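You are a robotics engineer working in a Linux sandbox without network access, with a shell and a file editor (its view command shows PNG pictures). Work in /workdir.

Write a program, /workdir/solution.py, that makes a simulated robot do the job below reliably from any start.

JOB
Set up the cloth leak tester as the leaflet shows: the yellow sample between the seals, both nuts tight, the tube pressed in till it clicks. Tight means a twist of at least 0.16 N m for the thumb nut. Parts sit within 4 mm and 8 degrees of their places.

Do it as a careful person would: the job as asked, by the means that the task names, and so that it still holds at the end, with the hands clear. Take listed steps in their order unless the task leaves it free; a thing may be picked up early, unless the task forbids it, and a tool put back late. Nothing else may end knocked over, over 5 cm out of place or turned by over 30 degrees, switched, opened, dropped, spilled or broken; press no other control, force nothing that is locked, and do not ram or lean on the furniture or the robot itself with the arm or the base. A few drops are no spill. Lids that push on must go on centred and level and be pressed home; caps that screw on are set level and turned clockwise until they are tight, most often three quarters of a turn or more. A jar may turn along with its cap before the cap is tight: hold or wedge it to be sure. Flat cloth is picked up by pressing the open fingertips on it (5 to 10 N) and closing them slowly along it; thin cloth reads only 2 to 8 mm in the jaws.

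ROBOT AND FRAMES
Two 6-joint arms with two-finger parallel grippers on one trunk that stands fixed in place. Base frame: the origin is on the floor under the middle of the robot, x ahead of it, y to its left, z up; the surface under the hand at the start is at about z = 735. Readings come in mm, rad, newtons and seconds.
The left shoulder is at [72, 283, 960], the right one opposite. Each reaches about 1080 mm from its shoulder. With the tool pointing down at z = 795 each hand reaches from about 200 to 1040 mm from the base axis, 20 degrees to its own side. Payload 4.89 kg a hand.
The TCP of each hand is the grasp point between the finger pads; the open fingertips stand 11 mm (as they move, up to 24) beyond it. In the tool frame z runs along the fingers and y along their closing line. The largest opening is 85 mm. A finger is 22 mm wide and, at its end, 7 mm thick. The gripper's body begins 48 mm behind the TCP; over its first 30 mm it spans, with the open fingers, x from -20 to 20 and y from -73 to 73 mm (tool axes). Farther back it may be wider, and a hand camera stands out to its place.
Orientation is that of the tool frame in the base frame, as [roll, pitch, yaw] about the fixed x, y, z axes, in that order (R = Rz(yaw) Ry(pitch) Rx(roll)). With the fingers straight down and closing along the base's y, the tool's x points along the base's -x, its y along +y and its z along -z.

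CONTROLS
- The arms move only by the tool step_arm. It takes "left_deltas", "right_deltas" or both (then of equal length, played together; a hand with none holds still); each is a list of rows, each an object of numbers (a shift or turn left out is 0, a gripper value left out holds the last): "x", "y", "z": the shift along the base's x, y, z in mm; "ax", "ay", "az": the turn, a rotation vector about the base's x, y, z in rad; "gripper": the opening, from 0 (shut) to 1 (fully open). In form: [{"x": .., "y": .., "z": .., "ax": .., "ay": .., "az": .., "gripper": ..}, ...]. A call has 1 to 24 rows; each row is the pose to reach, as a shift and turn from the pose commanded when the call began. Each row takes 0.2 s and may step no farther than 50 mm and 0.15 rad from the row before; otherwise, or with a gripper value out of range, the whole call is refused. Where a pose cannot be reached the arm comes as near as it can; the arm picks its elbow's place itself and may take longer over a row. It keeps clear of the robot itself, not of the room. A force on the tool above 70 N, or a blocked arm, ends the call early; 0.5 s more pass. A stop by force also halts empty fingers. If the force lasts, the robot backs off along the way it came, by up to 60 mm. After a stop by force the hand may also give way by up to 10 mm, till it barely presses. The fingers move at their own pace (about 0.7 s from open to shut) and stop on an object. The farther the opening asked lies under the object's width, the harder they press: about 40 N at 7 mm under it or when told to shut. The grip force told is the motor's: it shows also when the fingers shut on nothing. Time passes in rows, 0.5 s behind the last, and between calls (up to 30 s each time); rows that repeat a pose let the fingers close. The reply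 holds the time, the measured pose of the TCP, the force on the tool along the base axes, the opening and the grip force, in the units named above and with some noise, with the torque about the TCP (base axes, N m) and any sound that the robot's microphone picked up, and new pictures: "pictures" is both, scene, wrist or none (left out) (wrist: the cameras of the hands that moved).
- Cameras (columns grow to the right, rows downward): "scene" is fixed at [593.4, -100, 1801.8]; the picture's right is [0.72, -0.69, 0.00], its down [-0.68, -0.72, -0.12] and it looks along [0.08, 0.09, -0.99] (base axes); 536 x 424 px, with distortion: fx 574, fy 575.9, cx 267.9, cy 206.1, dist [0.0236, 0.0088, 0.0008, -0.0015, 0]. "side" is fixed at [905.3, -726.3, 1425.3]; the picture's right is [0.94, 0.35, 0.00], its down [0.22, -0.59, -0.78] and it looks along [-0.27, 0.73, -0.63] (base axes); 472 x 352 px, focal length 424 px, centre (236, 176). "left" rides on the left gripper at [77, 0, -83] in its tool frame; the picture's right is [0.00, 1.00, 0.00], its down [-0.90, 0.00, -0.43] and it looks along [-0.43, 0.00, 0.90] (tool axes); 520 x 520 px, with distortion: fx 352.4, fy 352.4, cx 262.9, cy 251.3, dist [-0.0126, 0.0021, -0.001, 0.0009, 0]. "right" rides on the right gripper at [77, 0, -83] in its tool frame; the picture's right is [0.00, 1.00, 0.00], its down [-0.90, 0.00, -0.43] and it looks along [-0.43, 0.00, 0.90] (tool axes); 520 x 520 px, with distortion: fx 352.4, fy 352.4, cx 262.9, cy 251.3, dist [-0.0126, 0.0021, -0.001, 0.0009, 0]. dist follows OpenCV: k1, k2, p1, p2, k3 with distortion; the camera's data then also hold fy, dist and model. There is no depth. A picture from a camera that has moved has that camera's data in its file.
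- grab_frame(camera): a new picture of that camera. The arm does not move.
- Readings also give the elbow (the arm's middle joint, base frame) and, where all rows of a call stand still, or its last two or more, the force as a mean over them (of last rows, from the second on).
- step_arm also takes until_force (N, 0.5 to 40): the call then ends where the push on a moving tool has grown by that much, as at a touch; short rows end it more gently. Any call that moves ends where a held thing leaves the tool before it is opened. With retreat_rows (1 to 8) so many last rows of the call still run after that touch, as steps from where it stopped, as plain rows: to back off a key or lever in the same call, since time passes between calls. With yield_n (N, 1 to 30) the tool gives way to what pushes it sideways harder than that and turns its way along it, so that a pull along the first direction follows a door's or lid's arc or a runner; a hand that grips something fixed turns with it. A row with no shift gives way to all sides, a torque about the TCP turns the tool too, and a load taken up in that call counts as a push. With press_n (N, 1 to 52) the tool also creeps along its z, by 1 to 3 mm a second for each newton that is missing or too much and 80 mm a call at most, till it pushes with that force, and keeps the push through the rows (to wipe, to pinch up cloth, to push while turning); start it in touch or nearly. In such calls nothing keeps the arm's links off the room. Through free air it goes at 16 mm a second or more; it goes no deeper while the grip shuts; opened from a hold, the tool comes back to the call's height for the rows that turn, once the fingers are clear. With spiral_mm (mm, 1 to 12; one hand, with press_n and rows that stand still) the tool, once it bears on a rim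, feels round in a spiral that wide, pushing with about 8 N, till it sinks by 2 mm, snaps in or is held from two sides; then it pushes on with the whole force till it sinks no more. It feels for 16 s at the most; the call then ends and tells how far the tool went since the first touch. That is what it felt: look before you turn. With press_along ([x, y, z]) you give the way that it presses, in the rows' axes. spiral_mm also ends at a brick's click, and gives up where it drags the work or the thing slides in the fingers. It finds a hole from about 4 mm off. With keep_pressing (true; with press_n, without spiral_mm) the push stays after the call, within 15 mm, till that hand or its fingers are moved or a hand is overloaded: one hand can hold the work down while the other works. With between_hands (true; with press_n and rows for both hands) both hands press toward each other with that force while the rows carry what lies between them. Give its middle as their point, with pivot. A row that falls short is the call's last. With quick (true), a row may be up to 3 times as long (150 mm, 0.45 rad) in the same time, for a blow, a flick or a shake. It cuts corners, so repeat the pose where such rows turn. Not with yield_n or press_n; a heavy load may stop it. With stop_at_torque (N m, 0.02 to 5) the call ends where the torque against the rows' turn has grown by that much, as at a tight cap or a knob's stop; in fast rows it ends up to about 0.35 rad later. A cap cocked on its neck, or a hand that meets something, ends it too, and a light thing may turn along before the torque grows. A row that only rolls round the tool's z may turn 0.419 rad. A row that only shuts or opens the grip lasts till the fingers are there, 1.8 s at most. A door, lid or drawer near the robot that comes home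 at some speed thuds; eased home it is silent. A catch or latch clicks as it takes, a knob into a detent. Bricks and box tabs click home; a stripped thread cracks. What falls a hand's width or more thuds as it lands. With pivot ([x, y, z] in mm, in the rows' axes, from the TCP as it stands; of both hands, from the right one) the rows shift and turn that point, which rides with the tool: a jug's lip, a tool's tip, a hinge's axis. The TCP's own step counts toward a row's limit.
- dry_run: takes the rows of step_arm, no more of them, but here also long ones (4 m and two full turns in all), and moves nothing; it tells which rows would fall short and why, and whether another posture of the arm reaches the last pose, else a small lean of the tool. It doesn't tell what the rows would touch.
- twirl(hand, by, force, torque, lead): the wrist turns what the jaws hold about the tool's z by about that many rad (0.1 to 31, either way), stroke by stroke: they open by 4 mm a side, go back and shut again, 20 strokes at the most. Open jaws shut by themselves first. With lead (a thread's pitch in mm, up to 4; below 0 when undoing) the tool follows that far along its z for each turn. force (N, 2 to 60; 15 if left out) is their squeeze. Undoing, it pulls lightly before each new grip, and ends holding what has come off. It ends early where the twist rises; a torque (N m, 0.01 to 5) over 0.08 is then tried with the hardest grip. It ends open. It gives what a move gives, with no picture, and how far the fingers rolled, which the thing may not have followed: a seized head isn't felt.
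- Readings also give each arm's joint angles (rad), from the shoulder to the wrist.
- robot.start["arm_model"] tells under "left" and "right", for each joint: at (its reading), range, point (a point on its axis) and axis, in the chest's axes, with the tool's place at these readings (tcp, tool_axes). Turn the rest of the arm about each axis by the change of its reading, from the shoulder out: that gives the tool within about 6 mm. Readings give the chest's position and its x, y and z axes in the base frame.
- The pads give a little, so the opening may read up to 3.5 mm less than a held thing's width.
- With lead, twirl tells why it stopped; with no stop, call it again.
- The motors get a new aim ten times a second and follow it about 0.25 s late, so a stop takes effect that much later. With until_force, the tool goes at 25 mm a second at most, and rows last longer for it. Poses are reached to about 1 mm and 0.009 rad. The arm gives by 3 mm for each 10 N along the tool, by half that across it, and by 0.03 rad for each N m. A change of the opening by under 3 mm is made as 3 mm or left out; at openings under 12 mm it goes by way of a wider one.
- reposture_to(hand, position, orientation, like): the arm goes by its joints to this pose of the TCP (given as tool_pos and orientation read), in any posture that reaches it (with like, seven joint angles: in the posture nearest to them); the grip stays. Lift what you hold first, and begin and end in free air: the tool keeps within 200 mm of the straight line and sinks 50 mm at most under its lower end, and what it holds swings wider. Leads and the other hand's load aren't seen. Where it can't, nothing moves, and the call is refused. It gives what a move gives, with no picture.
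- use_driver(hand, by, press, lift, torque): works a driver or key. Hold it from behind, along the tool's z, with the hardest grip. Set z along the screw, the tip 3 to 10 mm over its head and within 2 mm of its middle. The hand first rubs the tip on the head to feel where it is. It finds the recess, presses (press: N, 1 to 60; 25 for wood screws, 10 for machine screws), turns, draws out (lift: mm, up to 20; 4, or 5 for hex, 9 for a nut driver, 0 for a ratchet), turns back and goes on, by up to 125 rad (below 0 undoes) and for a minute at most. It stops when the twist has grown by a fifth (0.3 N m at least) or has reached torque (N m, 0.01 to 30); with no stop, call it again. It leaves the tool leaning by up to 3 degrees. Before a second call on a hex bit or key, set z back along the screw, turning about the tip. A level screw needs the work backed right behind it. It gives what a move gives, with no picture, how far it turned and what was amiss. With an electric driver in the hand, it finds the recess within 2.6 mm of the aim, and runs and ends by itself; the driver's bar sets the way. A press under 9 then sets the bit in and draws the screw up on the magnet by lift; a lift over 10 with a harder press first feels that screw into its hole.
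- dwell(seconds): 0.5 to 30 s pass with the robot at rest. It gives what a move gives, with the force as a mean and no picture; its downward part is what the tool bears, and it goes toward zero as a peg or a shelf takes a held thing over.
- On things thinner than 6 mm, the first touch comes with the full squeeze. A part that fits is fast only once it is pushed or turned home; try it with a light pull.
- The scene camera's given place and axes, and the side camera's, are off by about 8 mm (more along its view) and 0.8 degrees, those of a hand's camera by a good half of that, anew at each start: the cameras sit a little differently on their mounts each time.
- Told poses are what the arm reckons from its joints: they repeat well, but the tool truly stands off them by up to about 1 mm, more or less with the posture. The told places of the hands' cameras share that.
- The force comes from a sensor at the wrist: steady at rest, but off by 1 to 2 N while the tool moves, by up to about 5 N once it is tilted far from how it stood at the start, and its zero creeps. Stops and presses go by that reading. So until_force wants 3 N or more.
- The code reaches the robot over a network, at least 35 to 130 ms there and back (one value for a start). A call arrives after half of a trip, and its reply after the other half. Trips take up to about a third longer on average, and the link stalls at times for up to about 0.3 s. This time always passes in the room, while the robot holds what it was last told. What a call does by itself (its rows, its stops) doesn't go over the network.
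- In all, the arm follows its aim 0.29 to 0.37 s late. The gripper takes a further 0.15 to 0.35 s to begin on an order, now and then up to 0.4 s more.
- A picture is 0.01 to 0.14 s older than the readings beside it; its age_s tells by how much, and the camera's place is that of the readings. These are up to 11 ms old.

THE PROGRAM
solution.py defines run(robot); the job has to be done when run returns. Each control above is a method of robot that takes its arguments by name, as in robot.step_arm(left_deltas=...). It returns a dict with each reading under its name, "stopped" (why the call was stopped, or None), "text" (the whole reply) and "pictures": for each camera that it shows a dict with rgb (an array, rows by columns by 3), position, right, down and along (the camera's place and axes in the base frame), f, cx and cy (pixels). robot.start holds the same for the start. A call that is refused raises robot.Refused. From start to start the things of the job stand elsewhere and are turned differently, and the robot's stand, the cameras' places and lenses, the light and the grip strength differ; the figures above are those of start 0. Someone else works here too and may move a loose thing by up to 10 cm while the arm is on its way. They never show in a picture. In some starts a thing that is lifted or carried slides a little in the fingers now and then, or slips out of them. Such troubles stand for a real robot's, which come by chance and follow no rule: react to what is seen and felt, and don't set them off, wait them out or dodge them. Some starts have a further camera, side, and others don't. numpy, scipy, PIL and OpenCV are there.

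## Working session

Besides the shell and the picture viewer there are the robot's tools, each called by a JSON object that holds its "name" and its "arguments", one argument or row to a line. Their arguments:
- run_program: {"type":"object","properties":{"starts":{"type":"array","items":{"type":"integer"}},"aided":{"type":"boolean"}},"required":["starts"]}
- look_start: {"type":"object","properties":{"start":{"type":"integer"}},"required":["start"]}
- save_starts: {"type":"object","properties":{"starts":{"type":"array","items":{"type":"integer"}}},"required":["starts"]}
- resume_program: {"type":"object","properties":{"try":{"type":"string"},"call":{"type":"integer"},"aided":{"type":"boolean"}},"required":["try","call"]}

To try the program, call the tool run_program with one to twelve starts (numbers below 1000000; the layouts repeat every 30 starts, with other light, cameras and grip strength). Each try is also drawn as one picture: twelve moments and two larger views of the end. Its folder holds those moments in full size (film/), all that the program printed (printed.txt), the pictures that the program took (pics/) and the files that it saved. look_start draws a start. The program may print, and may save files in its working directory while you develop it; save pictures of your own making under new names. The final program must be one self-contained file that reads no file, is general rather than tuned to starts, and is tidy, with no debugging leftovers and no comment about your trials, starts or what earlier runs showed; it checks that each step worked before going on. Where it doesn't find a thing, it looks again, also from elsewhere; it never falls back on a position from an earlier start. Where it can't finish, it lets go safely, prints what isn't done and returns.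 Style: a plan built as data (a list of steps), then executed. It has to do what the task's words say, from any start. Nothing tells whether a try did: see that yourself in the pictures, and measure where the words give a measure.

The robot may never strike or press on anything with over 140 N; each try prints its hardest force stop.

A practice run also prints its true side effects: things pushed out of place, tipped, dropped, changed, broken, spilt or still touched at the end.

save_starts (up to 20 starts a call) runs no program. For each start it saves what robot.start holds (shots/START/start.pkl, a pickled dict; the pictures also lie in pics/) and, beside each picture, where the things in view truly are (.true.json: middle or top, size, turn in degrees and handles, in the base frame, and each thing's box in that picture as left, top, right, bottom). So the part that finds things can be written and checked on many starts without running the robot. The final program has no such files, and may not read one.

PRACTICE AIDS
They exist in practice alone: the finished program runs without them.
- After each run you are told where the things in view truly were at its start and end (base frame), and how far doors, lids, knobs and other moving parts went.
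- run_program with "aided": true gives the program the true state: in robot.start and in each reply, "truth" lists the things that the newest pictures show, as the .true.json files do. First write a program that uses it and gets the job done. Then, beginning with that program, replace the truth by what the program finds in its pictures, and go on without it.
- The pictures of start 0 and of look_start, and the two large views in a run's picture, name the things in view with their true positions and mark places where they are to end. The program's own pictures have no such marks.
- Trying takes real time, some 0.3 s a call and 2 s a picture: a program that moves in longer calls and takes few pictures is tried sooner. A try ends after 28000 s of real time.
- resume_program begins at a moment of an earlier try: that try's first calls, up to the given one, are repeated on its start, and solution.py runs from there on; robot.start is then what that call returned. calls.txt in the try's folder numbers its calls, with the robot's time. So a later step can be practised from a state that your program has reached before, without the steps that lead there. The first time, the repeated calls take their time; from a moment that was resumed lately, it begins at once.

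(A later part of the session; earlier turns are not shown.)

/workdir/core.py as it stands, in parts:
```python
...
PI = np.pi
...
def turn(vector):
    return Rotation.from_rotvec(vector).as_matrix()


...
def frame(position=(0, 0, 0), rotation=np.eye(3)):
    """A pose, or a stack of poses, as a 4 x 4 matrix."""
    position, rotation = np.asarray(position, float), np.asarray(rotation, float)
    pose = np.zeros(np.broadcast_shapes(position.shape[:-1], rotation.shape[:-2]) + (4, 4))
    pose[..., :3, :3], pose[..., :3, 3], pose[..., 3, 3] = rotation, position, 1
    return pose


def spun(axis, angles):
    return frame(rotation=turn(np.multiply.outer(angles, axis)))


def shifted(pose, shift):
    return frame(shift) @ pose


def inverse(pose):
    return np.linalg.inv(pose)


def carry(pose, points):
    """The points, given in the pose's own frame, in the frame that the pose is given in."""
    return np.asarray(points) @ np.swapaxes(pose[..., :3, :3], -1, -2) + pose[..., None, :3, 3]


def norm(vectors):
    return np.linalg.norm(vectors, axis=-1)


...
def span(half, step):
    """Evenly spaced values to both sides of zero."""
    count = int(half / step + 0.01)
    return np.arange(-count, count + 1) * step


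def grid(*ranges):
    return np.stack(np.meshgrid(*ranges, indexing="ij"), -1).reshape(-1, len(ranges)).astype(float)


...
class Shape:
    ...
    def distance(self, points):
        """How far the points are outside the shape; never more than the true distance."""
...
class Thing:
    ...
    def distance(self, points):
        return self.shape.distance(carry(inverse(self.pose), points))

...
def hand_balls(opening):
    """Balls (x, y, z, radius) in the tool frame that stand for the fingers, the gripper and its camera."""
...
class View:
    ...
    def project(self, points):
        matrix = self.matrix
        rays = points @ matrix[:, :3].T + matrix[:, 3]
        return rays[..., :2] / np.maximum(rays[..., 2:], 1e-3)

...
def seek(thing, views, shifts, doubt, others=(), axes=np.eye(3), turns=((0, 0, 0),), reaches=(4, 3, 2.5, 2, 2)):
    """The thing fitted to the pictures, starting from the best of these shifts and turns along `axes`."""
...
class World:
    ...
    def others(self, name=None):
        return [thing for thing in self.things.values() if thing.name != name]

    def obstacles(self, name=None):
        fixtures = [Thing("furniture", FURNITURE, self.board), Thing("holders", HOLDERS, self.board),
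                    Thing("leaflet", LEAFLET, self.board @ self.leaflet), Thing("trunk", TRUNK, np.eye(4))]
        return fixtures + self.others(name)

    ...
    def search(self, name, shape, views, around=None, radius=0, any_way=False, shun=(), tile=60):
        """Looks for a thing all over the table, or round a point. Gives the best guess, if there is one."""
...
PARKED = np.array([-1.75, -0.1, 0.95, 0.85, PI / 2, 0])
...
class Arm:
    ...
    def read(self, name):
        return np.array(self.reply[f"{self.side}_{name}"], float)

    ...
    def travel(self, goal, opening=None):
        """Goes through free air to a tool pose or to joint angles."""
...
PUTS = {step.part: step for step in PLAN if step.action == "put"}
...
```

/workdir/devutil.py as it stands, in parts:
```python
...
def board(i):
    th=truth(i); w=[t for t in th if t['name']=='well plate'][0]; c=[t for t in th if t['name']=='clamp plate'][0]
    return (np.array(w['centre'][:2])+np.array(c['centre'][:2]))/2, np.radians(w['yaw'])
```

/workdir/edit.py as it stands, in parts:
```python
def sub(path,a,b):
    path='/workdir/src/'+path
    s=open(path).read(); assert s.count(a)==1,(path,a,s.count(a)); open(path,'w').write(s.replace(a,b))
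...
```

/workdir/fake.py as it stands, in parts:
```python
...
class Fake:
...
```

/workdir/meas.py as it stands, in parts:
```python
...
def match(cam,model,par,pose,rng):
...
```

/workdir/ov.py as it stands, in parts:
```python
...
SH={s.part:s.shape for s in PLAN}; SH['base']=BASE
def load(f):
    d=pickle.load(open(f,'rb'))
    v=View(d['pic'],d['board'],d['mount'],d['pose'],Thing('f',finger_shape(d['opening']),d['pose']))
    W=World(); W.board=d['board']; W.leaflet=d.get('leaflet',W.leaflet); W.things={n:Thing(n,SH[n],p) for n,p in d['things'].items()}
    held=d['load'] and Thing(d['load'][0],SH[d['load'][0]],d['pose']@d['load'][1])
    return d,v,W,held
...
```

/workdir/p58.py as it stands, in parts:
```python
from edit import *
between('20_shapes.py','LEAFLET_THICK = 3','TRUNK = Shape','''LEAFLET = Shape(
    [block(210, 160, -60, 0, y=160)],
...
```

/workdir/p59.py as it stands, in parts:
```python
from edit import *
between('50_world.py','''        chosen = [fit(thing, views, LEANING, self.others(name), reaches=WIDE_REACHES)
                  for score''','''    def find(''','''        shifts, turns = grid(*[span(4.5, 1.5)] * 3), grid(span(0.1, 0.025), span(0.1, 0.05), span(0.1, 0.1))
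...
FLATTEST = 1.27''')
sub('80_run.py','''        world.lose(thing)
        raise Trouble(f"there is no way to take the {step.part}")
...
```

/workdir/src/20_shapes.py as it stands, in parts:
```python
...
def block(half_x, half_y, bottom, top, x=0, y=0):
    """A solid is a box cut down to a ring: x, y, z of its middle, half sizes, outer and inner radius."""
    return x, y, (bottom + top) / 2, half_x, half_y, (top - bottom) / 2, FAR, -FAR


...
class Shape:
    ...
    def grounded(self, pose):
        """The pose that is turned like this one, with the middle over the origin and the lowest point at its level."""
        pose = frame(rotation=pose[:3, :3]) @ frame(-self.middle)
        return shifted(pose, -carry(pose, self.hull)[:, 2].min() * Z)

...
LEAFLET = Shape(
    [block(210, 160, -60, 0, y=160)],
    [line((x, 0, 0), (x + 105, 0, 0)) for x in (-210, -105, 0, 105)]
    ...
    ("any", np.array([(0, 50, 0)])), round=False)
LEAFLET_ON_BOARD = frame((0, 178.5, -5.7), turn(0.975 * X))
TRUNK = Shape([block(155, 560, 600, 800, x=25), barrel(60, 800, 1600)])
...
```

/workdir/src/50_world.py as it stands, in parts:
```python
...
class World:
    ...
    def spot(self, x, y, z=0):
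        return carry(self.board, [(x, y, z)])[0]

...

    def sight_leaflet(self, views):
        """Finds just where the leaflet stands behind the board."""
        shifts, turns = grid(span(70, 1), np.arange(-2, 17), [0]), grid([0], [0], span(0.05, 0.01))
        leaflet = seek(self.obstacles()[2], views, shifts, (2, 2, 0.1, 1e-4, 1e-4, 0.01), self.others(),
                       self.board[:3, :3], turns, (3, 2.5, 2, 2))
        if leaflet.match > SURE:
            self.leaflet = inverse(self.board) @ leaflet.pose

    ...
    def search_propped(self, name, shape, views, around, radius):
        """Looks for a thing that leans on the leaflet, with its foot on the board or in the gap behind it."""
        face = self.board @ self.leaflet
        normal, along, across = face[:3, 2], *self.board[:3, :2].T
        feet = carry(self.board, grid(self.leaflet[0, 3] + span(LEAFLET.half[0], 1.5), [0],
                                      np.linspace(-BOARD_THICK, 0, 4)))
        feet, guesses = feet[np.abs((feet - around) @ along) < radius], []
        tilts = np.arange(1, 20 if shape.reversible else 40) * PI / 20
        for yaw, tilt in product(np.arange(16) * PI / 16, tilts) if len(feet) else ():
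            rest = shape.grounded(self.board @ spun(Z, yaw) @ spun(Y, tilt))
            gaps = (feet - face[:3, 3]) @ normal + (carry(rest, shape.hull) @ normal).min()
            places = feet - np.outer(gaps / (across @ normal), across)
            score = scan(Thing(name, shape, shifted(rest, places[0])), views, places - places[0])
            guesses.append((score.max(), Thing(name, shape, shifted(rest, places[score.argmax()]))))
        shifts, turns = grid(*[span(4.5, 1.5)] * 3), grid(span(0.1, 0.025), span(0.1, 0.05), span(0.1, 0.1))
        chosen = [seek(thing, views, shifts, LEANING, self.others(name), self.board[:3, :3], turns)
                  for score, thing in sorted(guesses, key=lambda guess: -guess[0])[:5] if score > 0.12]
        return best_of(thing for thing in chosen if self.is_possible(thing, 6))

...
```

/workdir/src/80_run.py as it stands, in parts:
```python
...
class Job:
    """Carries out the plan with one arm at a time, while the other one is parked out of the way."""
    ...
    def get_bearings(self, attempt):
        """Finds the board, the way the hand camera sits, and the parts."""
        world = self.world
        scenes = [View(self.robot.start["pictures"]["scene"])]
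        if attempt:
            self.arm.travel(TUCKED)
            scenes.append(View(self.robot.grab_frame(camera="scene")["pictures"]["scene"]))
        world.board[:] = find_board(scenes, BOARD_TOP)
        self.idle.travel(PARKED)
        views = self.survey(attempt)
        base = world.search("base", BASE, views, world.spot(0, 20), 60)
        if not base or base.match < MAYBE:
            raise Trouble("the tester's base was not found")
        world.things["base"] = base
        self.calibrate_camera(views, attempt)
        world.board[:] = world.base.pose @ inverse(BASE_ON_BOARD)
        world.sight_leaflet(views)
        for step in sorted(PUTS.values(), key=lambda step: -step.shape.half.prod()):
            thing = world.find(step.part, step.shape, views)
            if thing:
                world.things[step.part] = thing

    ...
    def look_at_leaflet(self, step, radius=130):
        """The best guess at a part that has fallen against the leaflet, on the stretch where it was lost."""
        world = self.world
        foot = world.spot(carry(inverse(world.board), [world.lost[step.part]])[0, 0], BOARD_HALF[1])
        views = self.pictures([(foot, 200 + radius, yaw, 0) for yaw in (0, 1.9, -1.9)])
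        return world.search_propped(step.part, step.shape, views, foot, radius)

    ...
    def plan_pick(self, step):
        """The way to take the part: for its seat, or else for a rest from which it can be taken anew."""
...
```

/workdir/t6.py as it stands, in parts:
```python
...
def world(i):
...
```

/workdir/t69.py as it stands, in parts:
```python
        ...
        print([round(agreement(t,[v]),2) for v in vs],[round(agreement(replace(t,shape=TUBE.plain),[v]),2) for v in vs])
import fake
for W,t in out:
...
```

```bash
cd /workdir && cp core_v10.py solution.py; for s in 31 38 46 51; do echo "#### $s"; grep -E '=====|!!!|DROP|follow|pick |-- rake|-- look_at|found 0.[5-9]|STOP.*(left|70)' runs/043_start$s/log.txt | grep -v 'fit\[' | sed -E 's/ +/ /g' | uniq | cut -c1-90; done | head -190
```

```text
#### 31
 found 0.78 [170.2 110.2 75.5] tilt 0
===== groove sleeve 1
 follow sleeve 1 0.87 [-204. 55.1 27.9] tilt 0
 DROP sleeve 1 at [ 4.4 172.1 44.3]
 found 0.66 [ 18.3 174. -1.3] tilt 90
 found 0.72 [ 18.7 174.2 -1.5] tilt 90
 pick right cost 5.2 hand tilt 15 hold tilt 90
 follow sleeve 1 0.74 [ 18.6 174.2 -1.6] tilt 90
 pick right cost 5.2 hand tilt 15 hold tilt 90
!!! Trouble: the fingers met something on their way to the sleeve 1
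 pick right cost 5.5 hand tilt 15 hold tilt 90
 follow sleeve 1 0.73 [ 18.6 174.2 -1.6] tilt 90
 pick right cost 5.5 hand tilt 15 hold tilt 90
!!! Trouble: the fingers met something on their way to the sleeve 1
 pick right cost 5.8 hand tilt 15 hold tilt 90
 follow sleeve 1 0.74 [ 18.6 174.1 -1.6] tilt 90
 pick right cost 5.8 hand tilt 15 hold tilt 90
!!! Trouble: the fingers met something on their way to the sleeve 1
 pick right cost 6.1 hand tilt 15 hold tilt 90
 follow sleeve 1 0.75 [ 18.5 174.1 -1.6] tilt 90
 pick right cost 6.1 hand tilt 15 hold tilt 90
!!! FETCHED sleeve 1
===== groove tube
 follow tube 0.78 [170.2 110.2 75.5] tilt 0
 DROP tube at [-71.4 169.5 50. ]
 -- look_at_leaflet put tube
 pick right cost 3.2 hand tilt 53 hold tilt 40
 follow tube 0.61 [-57.4 175.4 16.8] tilt 90
 pick right cost 4.4 hand tilt 41 hold tilt 60
 follow tube 0.76 [-58.6 178.6 4.6] tilt 89
 -- rake
!!! Trouble: there was no way to take the tube
 -- look_at_leaflet put tube
!!! Trouble: the tube is nowhere to be seen
!!! FAILED tube
===== groove cup
 follow cup 0.90 [ 6.4 125.8 23.9] tilt 0
 DROP cup at [-83. 165.2 71.6]
 found 0.72 [-66.9 101.5 25.7] tilt 90
 pick right cost 2.3 hand tilt 52 hold tilt 40
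 follow cup 0.71 [-66.8 101.4 25.9] tilt 90
 pick right cost 2.3 hand tilt 52 hold tilt 40
!!! FETCHED cup
===== groove seal 1
 follow seal 1 0.76 [-244.9 105.1 11. ] tilt 0
 DROP seal 1 at [-113.2 188.2 33.4]
 -- look_at_leaflet put seal 1
 follow seal 1 0.90 [-113.2 183.8 19.2] tilt 16
 follow seal 1 0.90 [-113.2 183.8 19.3] tilt 16
!!! FETCHED seal 1
===== groove hoop
 follow hoop 0.76 [-329.8 105.2 12.5] tilt 0
 DROP hoop at [ 4.1 187.6 36.1]
 found 0.82 [ -0. 166. 13.9] tilt 26
 follow hoop 0.84 [ -0. 166. 14.] tilt 26
!!! FETCHED hoop
#### 38
===== groove clamp plate
 follow clamp plate 0.80 [229.9 -0.3 20.1] tilt 0
 DROP clamp plate at [-97.5 175.7 40.8]
 -- look_at_leaflet put clamp plate
!!! Trouble: the clamp plate is nowhere to be seen
!!! FAILED clamp plate
===== groove sleeve 1
 follow sleeve 1 0.79 [-386.5 -137.9 27.6] tilt 0
 DROP sleeve 1 at [-44.9 171.6 33.8]
 -- look_at_leaflet put sleeve 1
!!! Trouble: the sleeve 1 is nowhere to be seen
!!! FAILED sleeve 1
===== groove tube
#### 46
===== groove sleeve 1
 follow sleeve 1 0.86 [-56.1 -96.1 27.7] tilt 0
 DROP sleeve 1 at [ 48.6 171.9 59.3]
 found 0.76 [ 75.9 155.2 8.2] tilt 90
 pick right cost 4.4 hand tilt 30 hold tilt 60
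 follow sleeve 1 0.75 [ 76. 155. 8.3] tilt 90
 pick right cost 4.3 hand tilt 30 hold tilt 60
!!! Trouble: the fingers met something on their way to the sleeve 1
 pick right cost 4.6 hand tilt 30 hold tilt 60
 follow sleeve 1 0.76 [ 76. 154.9 8.4] tilt 90
 pick right cost 4.6 hand tilt 30 hold tilt 60
!!! FETCHED sleeve 1
===== groove tube
 follow tube 0.72 [170.1 109.8 74.9] tilt 0
 DROP tube at [-42.7 170. 75.5]
 found 0.58 [-79.3 176.2 2.9] tilt 90
 -- rake
!!! Trouble: there was no way to take the tube
 found 0.51 [-110.2 177.8 3.4] tilt 90
 -- rake
!!! Trouble: there was no way to take the tube
 found 0.51 [-101.9 176.3 2.2] tilt 90
 -- rake
!!! Trouble: there was no way to take the tube
 found 0.52 [-34.8 177.6 1.6] tilt 90
 -- rake
!!! Trouble: there was no way to take the tube
 -- look_at_leaflet put tube
 -- rake
!!! Trouble: there was no way to take the tube
!!! FAILED tube
===== groove hoop
 follow hoop 0.67 [-329.6 105.2 12.8] tilt 0
499 t2322 w4024 13r d [ 78.9 -116.5 40.5] err [-30.1 64.2 6.6] z 856.6 F [0.6 1.3 0. ] w 3
!!! setting up hoop the hoop slipped out of the fingers
===== groove clamp plate
 follow clamp plate 0.87 [230. -0.7 20.1] tilt 0
 DROP clamp plate at [122.9 174.8 40.4]
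 -- look_at_leaflet put clamp plate
!!! Trouble: the clamp plate is nowhere to be seen
!!! FAILED clamp plate
===== groove cup
 follow cup 0.89 [-310.5 -135.8 23.6] tilt 0
 DROP cup at [-65.9 165.1 56.2]
 -- look_at_leaflet put cup
 pick right cost 2.3 hand tilt 23 hold tilt 130
 follow cup 0.75 [-117.7 183.2 27.1] tilt 130
 pick right cost 2.4 hand tilt 23 hold tilt 130
!!! FETCHED cup
#### 51
 found 0.83 [-329.6 105.6 12.2] tilt 0
===== groove tube
 follow tube 0.74 [170.1 110. 75.3] tilt 0
 DROP tube at [-114.7 170.3 66.1]
 found 0.59 [-88.2 173. 2.5] tilt 90
 -- rake
!!! Trouble: there was no way to take the tube
 -- look_at_leaflet put tube
 -- rake
!!! Trouble: there was no way to take the tube
 found 0.58 [-88.8 159.8 12.1] tilt 90
 found 0.72 [-88.8 159.8 12.4] tilt 90
 pick right cost 3.1 hand tilt 61 hold tilt 30
 follow tube 0.73 [-88.8 159.7 12.4] tilt 90
 pick right cost 3.1 hand tilt 61 hold tilt 30
!!! FETCHED tube
===== groove cup
 follow cup 0.81 [-233.9 -143. 23.5] tilt 0
 DROP cup at [-39.8 165.2 49. ]
 found 0.86 [-56. 158.1 22.8] tilt 0
 follow cup 0.88 [-55.8 158. 23. ] tilt 0
!!! FETCHED cup
===== groove sleeve 1
 follow sleeve 1 0.84 [-130.8 -38. 27.9] tilt 0
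 DROP sleeve 1 at [-70. 172.3 39.1]
 found 0.69 [-56. 174.4 -0.6] tilt 90
 pick right cost 5.3 hand tilt 15 hold tilt 90
 follow sleeve 1 0.72 [-55.9 174.3 -0.4] tilt 90
 pick right cost 5.2 hand tilt 15 hold tilt 90
!!! Trouble: the fingers met something on their way to the sleeve 1
 pick right cost 5.5 hand tilt 15 hold tilt 90
 follow sleeve 1 0.73 [-55.8 174.3 -0.4] tilt 90
 pick right cost 5.5 hand tilt 15 hold tilt 90
!!! Trouble: the fingers met something on their way to the sleeve 1
 pick right cost 5.8 hand tilt 15 hold tilt 90
 follow sleeve 1 0.77 [-55.7 175.6 -0.8] tilt 90
 pick right cost 5.8 hand tilt 15 hold tilt 90
!!! Trouble: the fingers met something on their way to the sleeve 1
 pick right cost 6.1 hand tilt 15 hold tilt 90
 follow sleeve 1 0.83 [-55.7 175.8 -1.5] tilt 90
 pick right cost 6.1 hand tilt 15 hold tilt 90
!!! FETCHED sleeve 1
===== groove nut 1
 follow nut 1 0.84 [ 170.1 -109.9 7.4] tilt 0
!!! setting up nut 1 the nut 1 is not between the fingers
===== groove funnel
 follow funnel 0.77 [300.6 146.6 30.5] tilt 0
 DROP funnel at [-78.2 164.9 38.2]
 found 0.76 [-107. 118.2 18.8] tilt 69
 pick right cost 1.7 hand tilt 32 hold tilt 40
 follow funnel 0.76 [-107. 118.2 18.7] tilt 68
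 pick right cost 1.7 hand tilt 31 hold tilt 40
!!! FETCHED funnel
```

```bash
cd /workdir && for s in 31 46 51; do echo "## $s"; grep -B1 "fingers met" runs/043_start$s/log.txt | grep STOP | sed -E 's/ w[0-9]+ / /; s/ +/ /g' | cut -c1-170; done; echo; for s in 31 51 46; do echo "## rake $s"; grep -A7 -e "-- rake" runs/043_start$s/log.txt | grep -E "until_force|press_n" | head -6 | sed -E 's/ w[0-9]+ / /; s/ +/ /g; s/, .press_along[^}]*//' | cut -c1-170; done; cat > t71.py <<'E'
import sys,glob,re
from ov import *
np.set_printoptions(suppress=True,precision=1,linewidth=200)
for s in (31,46,51):
    L=open(f'runs/043_start{s}/log.txt').read().split('\n')
    for i,l in enumerate(L):
        if 'fingers met' in l:
            stop=L[i-1]; n=int(re.match(r'\d+',stop).group())
            f=max(g for g in glob.glob(f'runs/043_start{s}/v*.pkl') if int(g[-7:-4])<n); d,v,W,_=load(f)
            m=re.search(r' d \[(.*?)\] err \[(.*?)\]',stop); mv=sum(np.array(x.split(),float) for x in m.groups())
            tool=inverse(W.board)@shifted(d['pose'],mv); op=int(re.search(r' g(\d+)',stop).group(1)); B=hand_balls(op); P=carry(tool,B[:,:3]); tips=P[:16]
            gl=W.obstacles()[2].distance(carry(W.board,P))-B[:,3]; gf=W.obstacles()[0].distance(carry(W.board,P))-B[:,3]
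            print(s,n,'tip y',tips[[0,12],1],'z',tips[[0,12],2],'leaflet gap %.1f'%gl.min(),B[gl.argmin()],'board gap %.1f'%gf.min(),'leaflet y',W.leaflet[1,3].round(1))
E
OMP_NUM_THREADS=1 python3 t71.py; grep -A9 "look_at_leaflet put clamp" runs/043_start38/log.txt | grep pictures | cut -c1-20;  grep -A9 "look_at_leaflet put clamp" runs/043_start46/log.txt | grep pictures | cut -c1-20; grep -A9 "look_at_leaflet put tube" runs/043_start31/log.txt | grep pictures | cut -c1-20
```

```text
## 31
68 t281 23r {'until_force': 8} g69 d [-15.4 -0.4 -89.6] err [ 0.9 -0.8 12.2] z 777.9 F [-0.5 0.3 0.6] w 69.3 0.0 STOP row 22: force 
73 t332 23r {'until_force': 8} g69 d [-15.4 -0.5 -90.6] err [-0. -0.5 4.2] z 769.9 F [-2.1 1.3 2.9] w 69.3 0.1 STOP row 23: force 
78 t381 23r {'until_force': 8} g69 d [-15.3 -0.3 -89.7] err [ 0.3 -1.1 3.3] z 769.0 F [-1.1 1.1 0.6] w 69.3 0.2 STOP row 23: force 
## 46
45 t169 23r {'until_force': 8} g33 d [-12.3 -27.5 -83.7] err [0.2 0.1 3.4] z 779.9 F [-0.7 0.6 0.1] w 32.9 0.1 STOP row 23: force 
## 51
292 t1274 23r {'until_force': 8} g69 d [-16. -0.5 -89.4] err [-0. 0.1 12.9] z 779.6 F [-2.5 0.8 1.8] w 68.8 0.2 STOP row 22: force 
297 t1345 23r {'until_force': 8} g69 d [-16.1 0. -90.2] err [ 0.3 0.2 10.7] z 777.4 F [-2.1 0.6 1.7] w 68.8 0.1 STOP row 23: force 
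302 t1415 23r {'until_force': 8} g69 d [-14.5 0.1 -90.1] err [-0.2 0.4 5.4] z 771.7 F [-2.1 1.2 1.7] w 68.8 0.1 STOP row 23: force 

## rake 31
209 t1022 15r {'until_force': 3} d [ -0.4 -0. -29.7] err [-0.2 -0.2 -0. ] z 807.9 F [-0.5 -0.4 -0.2] w 0.0 27.1 
210 t1026 14r {'until_force': 3} d [ -0.2 0.2 -27.7] err [ 0.9 -0.2 2.9] z 783.1 F [-0.6 0. 0.4] w 0.0 27.3 STOP row 14: force 
211 t1031 23r {'press_n': 3} d [-45. -0. 0.] err [ 0.5 0.3 -13.4] z 769.7 F [ 1.9 -0.3 2.4] w 0.0 27.5 
## rake 51
100 t415 15r {'until_force': 3} d [ -0.3 -0.1 -29.7] err [-0.3 -0.1 -0.4] z 806.9 F [-0.9 -0.1 1.4] w 0.0 19.2 
101 t418 14r {'until_force': 3} d [ -0.1 0.1 -27.4] err [ 0.7 -0.3 11.4] z 790.9 F [ 0.1 -0.2 2.4] w 0.0 18.8 STOP row 11: force 
102 t423 23r {'press_n': 3} d [-45. -0.1 0. ] err [-0.1 0.2 0.3] z 791.2 F [-0.3 -0.4 1.3] w 0.0 19.8 
199 t905 15r {'until_force': 3} d [ 0. -0.1 -29.6] err [-0.3 -0.1 -0.1] z 813.1 F [-1.3 1.3 -0.2] w 0.0 25.6 
200 t908 14r {'until_force': 3} d [ 0.3 0.1 -27.5] err [-0. 0. 4.6] z 790.2 F [-1.5 0.9 0.6] w 0.0 25.3 STOP row 14: force 
201 t914 23r {'press_n': 3} d [-45. -0.1 0. ] err [ 0.6 0.6 -1.9] z 788.3 F [-1.1 0.5 0.3] w 0.0 25.8 
## rake 46
154 t656 14r {'until_force': 3} d [ -0. -0.1 -28. ] err [-0.4 -0. 0.9] z 808.1 F [-0.1 0.3 -0.6] w 0.0 30.6 
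155 t659 14r {'until_force': 3} d [ 0.4 -0. -28.9] err [ 0.8 -0.1 3.7] z 782.9 F [0. 0.5 0.8] w 0.0 30.8 STOP row 14: force 
156 t665 23r {'press_n': 3} d [-45. -0.1 0. ] err [ 1.3 -0.2 -13.2] z 769.7 F [3.7 0.3 3.6] w 0.0 31.6 
226 t1009 15r {'until_force': 3} d [ -0.2 -0. -29.6] err [-0.3 -0.1 0.1] z 807.1 F [-0.1 0.9 -0.7] w 0.0 32.7 
227 t1013 14r {'until_force': 3} d [ 0.1 0.1 -27.8] err [ 0.3 -0.2 0.1] z 779.4 F [-0.4 1. -0.8] w 0.0 32.1 
228 t1018 23r {'press_n': 3} d [-45. -0.1 0. ] err [ 2.2 -0.1 -9.4] z 770.0 F [4. 0.6 2.8] w 0.0 31.8 
31 68 tip y [179.  157.8] z [13.8 19.5] leaflet gap 9.9 [-11.   41.5  16.6   0. ] board gap 16.7 leaflet y 177.8
31 73 tip y [178.1 156.8] z [ 5.6 11.2] leaflet gap 6.0 [-11.   41.5  16.6   0. ] board gap 9.4 leaflet y 177.8
31 78 tip y [178.4 157.2] z [ 4.7 10.5] leaflet gap 5.3 [-11.   41.5  16.6   0. ] board gap 8.6 leaflet y 177.8
46 45 tip y [150.2 142.5] z [ 8.6 19.7] leaflet gap 2.3 [  0.  -50.1 -66.   17. ] board gap 8.6 leaflet y 183.3
51 292 tip y [178.  156.7] z [15.1 20.9] leaflet gap 11.6 [-11.   41.5  16.6   0. ] board gap 17.9 leaflet y 178.1
51 297 tip y [178.3 157. ] z [12.8 18.5] leaflet gap 9.8 [-11.  -41.5  16.6   0. ] board gap 16.0 leaflet y 178.1
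51 302 tip y [179.  157.8] z [ 7.1 12.8] leaflet gap 6.1 [-11.  -41.5  16.6   0. ] board gap 11.0 leaflet y 178.1
85 t362 w634 1r {'pi
87 t368 w638 1r {'pi
90 t377 w643 1r {'pi
565 t2600 w4364 1r {
567 t2605 w4367 1r {
570 t2614 w4372 1r {
198 t938 w1596 1r {'
200 t943 w1600 1r {'
203 t953 w1605 1r {'
303 t1470 w2465 1r {
305 t1476 w2469 1r {
308 t1485 w2474 1r {
```

```bash
cd /workdir && cat > t72.py <<'E'
import sys,glob,re
from ov import *
np.set_printoptions(suppress=True,precision=1,linewidth=200)
sift=cv2.SIFT_create(3000)
def feats(v):
    g=cv2.cvtColor(np.clip(v.image,0,255).astype(np.uint8),cv2.COLOR_RGB2GRAY); k,d=sift.detectAndCompute(g,None); return np.array([p.pt for p in k]),d
def plane(fs):
    vs=[load(f)[1] for f in fs]; W=load(fs[0])[2]; F=[feats(v) for v in vs]; P=[]
    for i in range(len(vs)):
        for j in range(i):
            if norm(vs[i].eye-vs[j].eye)<80: continue
            m=[a for a,b in cv2.BFMatcher().knnMatch(F[i][1],F[j][1],k=2) if a.distance<.75*b.distance]
            if not m: continue
            a=F[i][0][[x.queryIdx for x in m]]; b=F[j][0][[x.trainIdx for x in m]]
            X4=cv2.triangulatePoints(vs[i].matrix,vs[j].matrix,a.T,b.T); p=(X4[:3]/X4[3]).T
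            P+=list(p[(norm(vs[i].project(p)-a)<.7)&(norm(vs[j].project(p)-b)<.7)])
    L=carry(inverse(W.board@W.leaflet),np.array(P)); L=L[(abs(L[:,0])<205)&(L[:,1]>8)&(L[:,1]<320)&(abs(L[:,2])<25)]
    return ' '.join('s%d-%d:%.1f(%d)'%(a,b,np.median(L[k,2]),k.sum()) for a,b in ((8,50),(50,100),(100,160),(160,240),(240,320)) for k in [(L[:,1]>a)&(L[:,1]<b)] if k.sum()>2)
for s in (31,46,51,38):
    fs=sorted(glob.glob(f'runs/043_start{s}/v*.pkl')); print(s,'start',plane(fs[:9]))
for s,ns in ((31,(67,72,77,82)),(51,(291,296,301,306))):
    for n in ns:
        f=max(g for g in glob.glob(f'runs/043_start{s}/v*.pkl') if int(g[-7:-4])<=n); d,v,W,_=load(f)
        t=seek(W.obstacles()[2],[v],grid([0],np.arange(-4,25,.5),[0]),(1,2,.1,1e-4,1e-4,.03),W.others(),W.board[:3,:3],grid([0],[0],span(.08,.01)),(3,2.5,2,2))
        T=inverse(W.board)@t.pose; print(s,f[-7:-4],'%.2f'%t.match,T[:3,3],np.degrees(np.arctan2(T[1,0],T[0,0])).round(1))
E
OMP_NUM_THREADS=1 timeout 200 python3 t72.py; grep -n "hand_balls(opening)" -A16 src/30_body.py | head -3
```

```text
31 start s8-50:15.4(43) s50-100:16.1(73) s100-160:19.6(73) s160-240:23.2(50)
46 start s8-50:9.2(80) s50-100:11.6(65) s100-160:15.4(105) s160-240:20.7(146) s240-320:23.8(34)
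51 start s8-50:13.2(41) s50-100:19.5(47) s100-160:22.0(71) s160-240:24.1(13)
38 start s8-50:-16.2(12) s50-100:-15.0(9) s100-160:-5.8(9) s160-240:-0.9(20)
31 067 0.39 [ -9.4 178.   -5.7] -4.6
31 072 0.35 [ -9.5 178.2  -5.7] -4.7
31 077 0.28 [ -9.4 178.1  -5.7] -4.6
31 082 0.31 [ -9.5 178.1  -5.7] -4.6
51 291 0.17 [ -9.3 178.6  -5.7] -4.5
51 296 0.21 [ -9.6 178.2  -5.7] -4.6
51 301 0.27 [ -9.4 178.5  -5.7] -4.5
51 306 0.26 [ -9.3 178.5  -5.7] -4.5
29:def hand_balls(opening):
30-    """Balls (x, y, z, radius) in the tool frame that stand for the fingers, the gripper and its camera."""
31-    inner, tip = opening / 2, fingertip(opening)
```

```bash
cd /workdir && python3 - <<'E'
s=open('t72.py').read()
s=s.replace("def plane(fs):\n    vs=[load(f)[1] for f in fs]; W=load(fs[0])[2];","def plane(fs,ref):\n    vs=[load(f)[1] for f in fs]; d,_,W,_=load(ref)\n    for v in vs: v.mount=d['mount']\n    if 1:").replace("if 1: F=","F=")
s=s[:s.index("for s in (31,46,51,38)")]+'''
for s in (31,46,51,38):
    fs=sorted(glob.glob(f'runs/043_start{s}/v*.pkl')); print(s,'start',plane(fs[:9],fs[12]))
for s,ns in ((31,(198,200,203)),(31,(303,305,308)),(38,(85,87,90)),(46,(565,567,570))):
    fs=[f'runs/043_start{s}/v{n:03d}.pkl' for n in ns]; print(s,ns,plane(fs,fs[0]))
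'''
open('t72.py','w').write(s)
E
OMP_NUM_THREADS=1 timeout 200 python3 t72.py; OMP_NUM_THREADS=1 python3 ov.py 0.6 4 runs/043_start38/v085.pkl runs/043_start46/v565.pkl runs/043_start31/v303.pkl runs/043_start31/v067.pkl
```

```text
31 start s8-50:2.3(204) s50-100:6.1(165) s100-160:9.2(139) s160-240:14.2(220) s240-320:17.0(20)
46 start s8-50:2.5(270) s50-100:6.4(140) s100-160:10.0(148) s160-240:15.7(213) s240-320:19.1(65)
51 start s8-50:1.5(179) s50-100:5.5(126) s100-160:8.7(154) s160-240:13.6(219) s240-320:17.0(66)
38 start s8-50:1.0(151) s50-100:4.9(71) s100-160:8.1(152) s160-240:13.3(281) s240-320:15.4(19)
31 (198, 200, 203) s8-50:-7.3(6) s50-100:-4.3(16) s100-160:-1.1(87) s160-240:2.7(41)
31 (303, 305, 308) s8-50:-7.8(7) s50-100:-4.0(11) s100-160:-1.4(88) s160-240:2.0(34)
38 (85, 87, 90) s8-50:-2.0(3) s50-100:4.9(30) s100-160:7.5(71) s160-240:11.3(46)
46 (565, 567, 570) s8-50:16.0(3) s50-100:-3.5(34) s100-160:-1.1(52) s160-240:2.2(76)
```

View /workdir/v/a.png

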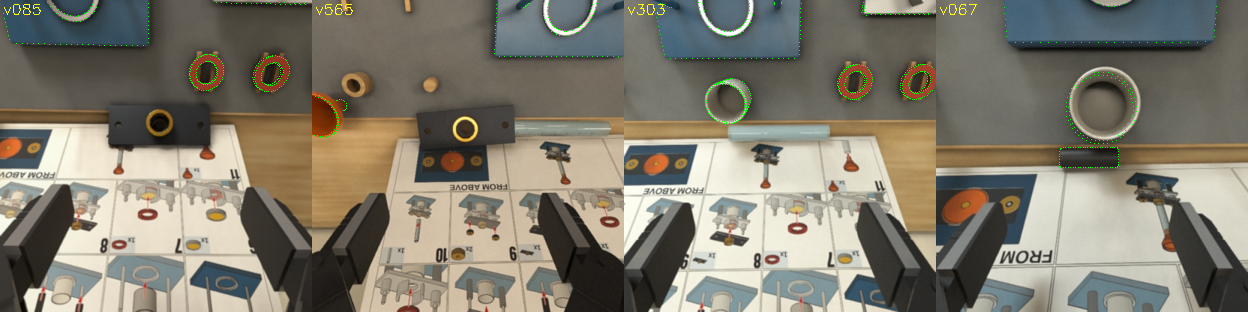

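```bash
cd /workdir && cat > p60.py <<'E'
from edit import *
sub('20_shapes.py','[block(210, 160, -60, 0, y=160)]','[block(210, 152, -60, 0, y=152)]')
sub('20_shapes.py','turn(0.975 * X))','turn(1.055 * X))')
sub('50_world.py','''    def sight_leaflet(self, views):
        """Finds just where the leaflet stands behind the board."""
        shifts, turns = grid(span(70, 1), np.arange(-2, 17), [0]), grid([0], [0], span(0.05, 0.01))
''','''    def sight_leaflet(self, views, aside):
        """Finds just where the leaflet stands behind the board; it is loose, and a falling part can push it back."""
        shifts, turns = grid(span(aside, 1), np.arange(-2, 21), [0]), grid([0], [0], span(0.06, 0.01))
''')
sub('80_run.py','world.sight_leaflet(views)\n','world.sight_leaflet(views, 70)\n')
sub('80_run.py','''        return world.search_propped(''','''        world.sight_leaflet(views, 4)
        return world.search_propped(''')
sub('50_world.py','''        tilts = np.arange(1, 20 if shape.reversible else 40) * PI / 20
        for yaw, tilt in product(np.arange(16) * PI / 16, tilts) if len(feet) else ():
            rest = shape.grounded(self.board @ spun(Z, yaw) @ spun(Y, tilt))
''','''        tilts, rolls = np.arange(20 if shape.reversible else 40) * PI / 20, [0] if shape.round else [0, PI / 2]
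        for yaw, tilt, roll in product(np.arange(16) * PI / 16, tilts, rolls) if len(feet) else ():
            rest = shape.grounded(self.board @ spun(Z, yaw) @ spun(Y, tilt) @ spun(Z, roll))
''')
E
python3 p60.py && python3 build.py && cat > t73.py <<'E'
import sys,glob,time
from ov import *
import fake
np.set_printoptions(suppress=True,precision=1,linewidth=200)
for run,part,ns in (('042_start34','tube',(122,124,127)),('042_start34','sleeve 1',(350,352,355)),('043_start31','tube',(303,305,308)),('043_start38','clamp plate',(85,87,90)),('043_start46','clamp plate',(565,567,570))):
    R='runs/'+run+'/v%03d.pkl'; d,_,W,_=load(R%ns[0]); vs=[load(R%n)[1] for n in ns]
    W.leaflet=frame(W.leaflet[:3,3],LEAFLET_ON_BOARD[:3,:3]); y0=W.leaflet[:3,3]; t0=time.time()
    W.sight_leaflet(vs,4 if run[2]=='3' else 12)
    foot=W.spot(carry(inverse(W.board),[d['lost'][part]])[0,0],165)
    t=W.search_propped(part,SH[part],vs,foot,130)
    print(run,part,y0,W.leaflet[:3,3],t and ('%.2f'%t.match,carry(inverse(W.board),[t.middle])[0],'tilt %.0f'%np.degrees(t.tilt),'gap %.1f'%W.obstacles()[2].distance(carry(t.pose,t.shape.hull)).min()),'%.0fs'%(time.time()-t0),flush=True)
    if t and not(part=='tube' and t.tilt>1):
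        f=fake.Fake(int(run[-2:])%30); J=f.job=Job(f); f.shape=None; J.world.__dict__.update(W.__dict__); J.world.things[t.name]=t; J.idle.travel(PARKED)
        try: w=J.plan_pick(PUTS[t.name]); print('   plan %.1f'%w.cost,w.opening,flush=True)
        except Trouble as e: print('  ',e)
E
sed -i 's/^import fake$//' t73.py; python3 - <<'E'
s=open('/workdir/t73.py').read()
a=s.index("    if t and not(")
s=s[:a]+"    out.append((run,W,t))\nimport fake\nfor run,W,t in out:\n    part=t and t.name\n"+s[a:]
s=s.replace("np.set_printoptions","out=[]\nnp.set_printoptions")
open('/workdir/t73.py','w').write(s)
E
OMP_NUM_THREADS=1 timeout 400 python3 t73.py
```

```text
042_start34 tube [  0.  178.5  -5.7] [ -8.  185.1  -5.7] ('0.75', array([-167.1,  211. ,   59.8]), 'tilt 30', 'gap -1.9') 4s
042_start34 sleeve 1 [  0.  178.5  -5.7] [ -7.6 189.3  -5.7] ('0.72', array([-88.5, 189.5,  15.5]), 'tilt 38', 'gap -1.1') 3s
043_start31 tube [ -0.2 177.8  -5.7] [  1.2 191.3  -5.7] ('0.76', array([-57.7, 179.7,   1.1]), 'tilt 90', 'gap -0.0') 4s
043_start38 clamp plate [ -4.9 182.1  -5.7] [ -5.5 184.   -5.7] ('0.75', array([-99.9, 172.6,  24. ]), 'tilt 31', 'gap -0.7') 6s
043_start46 clamp plate [ 20.9 183.3  -5.7] [ 23.3 194.2  -5.7] ('0.88', array([122.7, 171. ,  20.2]), 'tilt 14', 'gap 0.3') 7s
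   plan 1.6 39
   plan 2.3 33
   there was no way to take the clamp plate
   plan 1.1 63
```

```bash
cd /workdir; ls; cmp solution.py core_v10.py && echo same; wc -l core.py; awk 'length>120' core.py | wc -l
```

```text
__pycache__
build.py
core.py
core_v10.py
core_v11.py
core_v4.py
core_v5.py
core_v6.py
core_v7.py
core_v8.py
core_v9.py
dev_solution.py
devutil.py
e1.py
e2.py
e3.py
e4.py
e5.py
e6.py
e7.py
e8.py
e9.py
edit.py
exp_carry.py
exp_seal.py
fake.py
groove_solution.py
harness.py
he4.npy
inject_solution.py
lg.sh
lib0.py
m1.py
m2.py
m3.py
m4.py
meas.py
mk362.py
mk413.py
mont.py
o1.txt
o2.txt
o3.txt
o4.txt
o5.txt
ov.py
overview.py
p30.py
p31.py
p32.py
p33.py
p34.py
p35.py
p36.py
p37.py
p38.py
p39.py
p40.py
p41.py
p42.py
p43.py
p44.py
p45.py
p46.py
p47.py
p48.py
p49.py
p50.py
p51.py
p52.py
p53.py
p54.py
p55.py
p56.py
p57.py
p58.py
p59.py
p60.py
pics
pics_util.py
plot.py
resume_solution.py
runs
sheet.py
shots
solution.py
solution_keep.py
src
src_v1
src_v10
src_v2
src_v3
src_v4
src_v5
src_v7
start0
t1.py
t10.py
t11.py
t12.py
t13.py
t14.py
t15.py
t16.py
t17.py
t18.py
t19.py
t2.py
t20.py
t21.py
t22.py
t23.py
t24.py
t25.py
t26.py
t27.py
t28.py
t29.py
t3.py
t30.py
t31.py
t32.py
t33.py
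t34.py
t35.py
t36.py
t37.py
t38.py
t39.py
t4.py
t40.py
t41.py
t42.py
t43.py
t44.py
t45.py
t46.py
t47.py
t48.py
t49.py
t5.py
t50.py
t51.py
t52.py
t53.py
t54.py
t55.py
t56.py
t57.py
t58.py
t59.py
t6.py
t60.py
t61.py
t62.py
t63.py
t64.py
t65.py
t66.py
t67.py
t68.py
t69.py
t7.py
t70.py
t71.py
t72.py
t73.py
t8.py
t9.py
table.py
v
same
1949 core.py
0
```

```bash
cd /workdir; cat fake.py; cat t67.py
```

```text
"""kinematic dry run of the whole job with true poses"""
import sys,time,core
from core import *
import t6, devutil as D
class Fake:
    class Refused(Exception): pass
    def __init__(s,i):
        s.start=D.start(i); s.rep=dict(s.start); s.rep.update(text='',stopped=None); s.t=0; s.job=None; s.maxstep=0; s.carried=[]
    def step_arm(s,**k):
        h='left' if 'left_deltas' in k else 'right'; rows=k[h+'_deltas']; r=s.rep=dict(s.rep); r['stopped']=None; r['text']=''
        arm=next(a for a in (s.job.arm,s.job.idle) if a.side==h)
        P=np.array([[0]*6]+[[w[a] for a in('x','y','z','ax','ay','az')] for w in rows])
        if norm(np.diff(P[:,:3],axis=0)).max()>50 or max(norm(turn_of(turn(b)@turn(a).T)) for a,b in zip(P[:-1,3:],P[1:,3:]))>.15: raise s.Refused('step')
        pose=frame(arm.pose[:3,3]+P[-1,:3],turn(P[-1,3:])@arm.pose[:3,:3]); s.t+=.2*len(rows)+.6
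        if k.get('until_force') in(5,6): pose[2,3]+=6; r['stopped']='force'
        if k.get('press_n',0)>20: r['text']='heard: snap'
        r[h+'_tool_pos']=pose[:3,3]; r[h+'_orientation']=Rotation.from_matrix(pose[:3,:3]).as_euler('xyz')
        j,ok=arm.linkage.joints(pose[None]); r[h+'_joint angles']=np.insert(j[0],2,0)
        if not ok[0]: print('  beyond limits',j.round(2))
        if 'gripper' in rows[-1]:
            g=rows[-1]['gripper']*85; sh=s.shape; grip=sh and abs(g-(sh.grip[0]-sh.squeeze))<.01
            r[h+"_width"]=sh.grip[0]-sh.give if grip else g; r[h+'_grasp_force']=30 if grip else 0
        return r
    def twirl(s,**k): s.rep=dict(s.rep,stopped='twist'); return s.rep
def dry(i,hook=None):
    f=Fake(i); f.shape=None; J=f.job=Job(f); W=t6.world(i); J.world.board[:]=W.board; J.world.things=W.things; J.arm.is_calibrated=True
    J.idle.travel(PARKED); n=[len(J.survey(k)) for k in (0,1)]
    J.calibrate_camera([]); out=[]
    if hook: hook(J)
    for s in PLAN:
        if s.part not in W.things or s.host not in W.things: continue
        f.shape=s.shape; t=f.t
        try: J.carry_out(s)
        except Trouble as e: print(' ',i,s.part,e); break
        out.append(J.arm.side[0])
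    J.withdraw(); print(i,n,''.join(out),'t%.0f'%f.t,f.cal,flush=True)
class V:
    def shows(s,*a): return np.ones(1)
    def outline(s,*a): return [0]
Arm.look=lambda s:V()
def _fit(t,*a,**k): t=t.at(t.pose); t.match=.9; return t
core.fit=_fit; core.seek=_fit
def _cal(base,views,*a): _cal.n.append(len(views)); return base.pose
_cal.n=Fake.cal=[]; core.calibrate=_cal
Job.follow=Job.sight_load=Job.sight_host=lambda *a:None
if __name__=='__main__':
    for i in map(int,sys.argv[1:]): _cal.n.clear(); dry(i)
import sys; args=sys.argv[1:]; sys.argv=['x','core']
exec(open('t59.py').read().split("if __name__")[0])
seen=set()
old=C.seek
def seek_(t,*a,**k):
    r=old(t,*a,**k)
    if t.name=='leaflet': seek_.m=r.match
    return r
C.seek=seek_
for folder in sorted(glob.glob('runs/03[78]_*')+glob.glob('runs/040_*')+glob.glob('runs/02[6-8]_*'),reverse=True):
    lay=int(folder.split('start')[1])%30
    if lay in seen and lay not in (4,22,25,26): continue
    try: W,views=survey(folder)
    except Exception as e: print(folder,'skip',e); continue
    seen.add(lay); t=time.time(); W.sight_leaflet(views)
    print(folder[5:],lay,'%.2f'%seek_.m,W.leaflet[:3,3],np.degrees(Rotation.from_matrix(W.leaflet[:3,:3]).as_euler('xyz')),'%.1fs'%(time.time()-t),flush=True)
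print(sorted(set(range(30))-seen))
```

```bash
cd /workdir; echo ---; ls -lt --time-style=full-iso | head -8; echo ---; ls -ldt --time-style=full-iso runs/04* | head -30; echo ---; ls runs/040_* | head -20
```

```text
---
total 1716
-rw-r--r--   1 agent agent   1330 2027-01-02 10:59:00.735668093 +0000 t73.py
-rw-r--r--   1 agent agent 101164 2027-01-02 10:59:00.713729848 +0000 core.py
-rw-r--r--   1 agent agent   1465 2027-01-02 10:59:00.665195933 +0000 p60.py
-rw-r--r--   1 agent agent   1518 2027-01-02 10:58:15.648120484 +0000 t72.py
-rw-r--r--   1 agent agent    966 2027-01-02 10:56:23.283225967 +0000 t71.py
-rw-r--r--   1 agent agent  97792 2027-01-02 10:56:02.720903637 +0000 solution.py
drwxr-xr-x   2 agent agent   4096 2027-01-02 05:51:19.910851522 +0000 __pycache__
---
drwxr-xr-x 4 agent agent 12288 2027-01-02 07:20:11.522497438 +0000 runs/043_start46
drwxr-xr-x 4 agent agent  4096 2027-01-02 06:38:45.718392591 +0000 runs/043_start31
drwxr-xr-x 4 agent agent  4096 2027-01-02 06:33:52.386380219 +0000 runs/043_start51
drwxr-xr-x 4 agent agent  4096 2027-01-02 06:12:20.114325713 +0000 runs/043_start38
drwxr-xr-x 4 agent agent  4096 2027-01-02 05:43:24.082252490 +0000 runs/042_start34
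drwxr-xr-x 4 agent agent  4096 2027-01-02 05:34:12.754229236 +0000 runs/042_start32
drwxr-xr-x 4 agent agent  4096 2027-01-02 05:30:52.170220776 +0000 runs/042_start36
drwxr-xr-x 4 agent agent  4096 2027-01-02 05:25:54.834208234 +0000 runs/042_start30
drwxr-xr-x 4 agent agent  4096 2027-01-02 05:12:58.714175499 +0000 runs/041_start413
drwxr-xr-x 4 agent agent  4096 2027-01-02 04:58:01.814137669 +0000 runs/040_start413
drwxr-xr-x 4 agent agent  4096 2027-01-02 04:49:19.986115659 +0000 runs/040_start445
drwxr-xr-x 4 agent agent  4096 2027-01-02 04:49:12.086115326 +0000 runs/040_start432
drwxr-xr-x 4 agent agent  4096 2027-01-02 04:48:54.758114595 +0000 runs/040_start417
drwxr-xr-x 4 agent agent  4096 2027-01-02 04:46:42.582109020 +0000 runs/040_start421
drwxr-xr-x 4 agent agent  4096 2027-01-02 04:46:28.734108436 +0000 runs/040_start452
drwxr-xr-x 4 agent agent  4096 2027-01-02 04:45:45.594106617 +0000 runs/040_start419
drwxr-xr-x 4 agent agent  4096 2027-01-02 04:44:36.742103713 +0000 runs/040_start438
drwxr-xr-x 4 agent agent  4096 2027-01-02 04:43:40.942101359 +0000 runs/040_start414
drwxr-xr-x 4 agent agent  4096 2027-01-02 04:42:41.686098860 +0000 runs/040_start416
drwxr-xr-x 4 agent agent  4096 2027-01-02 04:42:09.102097485 +0000 runs/040_start423
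drwxr-xr-x 4 agent agent  4096 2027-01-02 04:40:41.678093798 +0000 runs/040_start418
---
runs/040_start413:
calls.txt
film
film.png
pics
printed.txt
solution.py
v000.pkl

runs/040_start414:
calls.txt
film
film.png
pics
printed.txt
solution.py

runs/040_start416:
calls.txt
film
```

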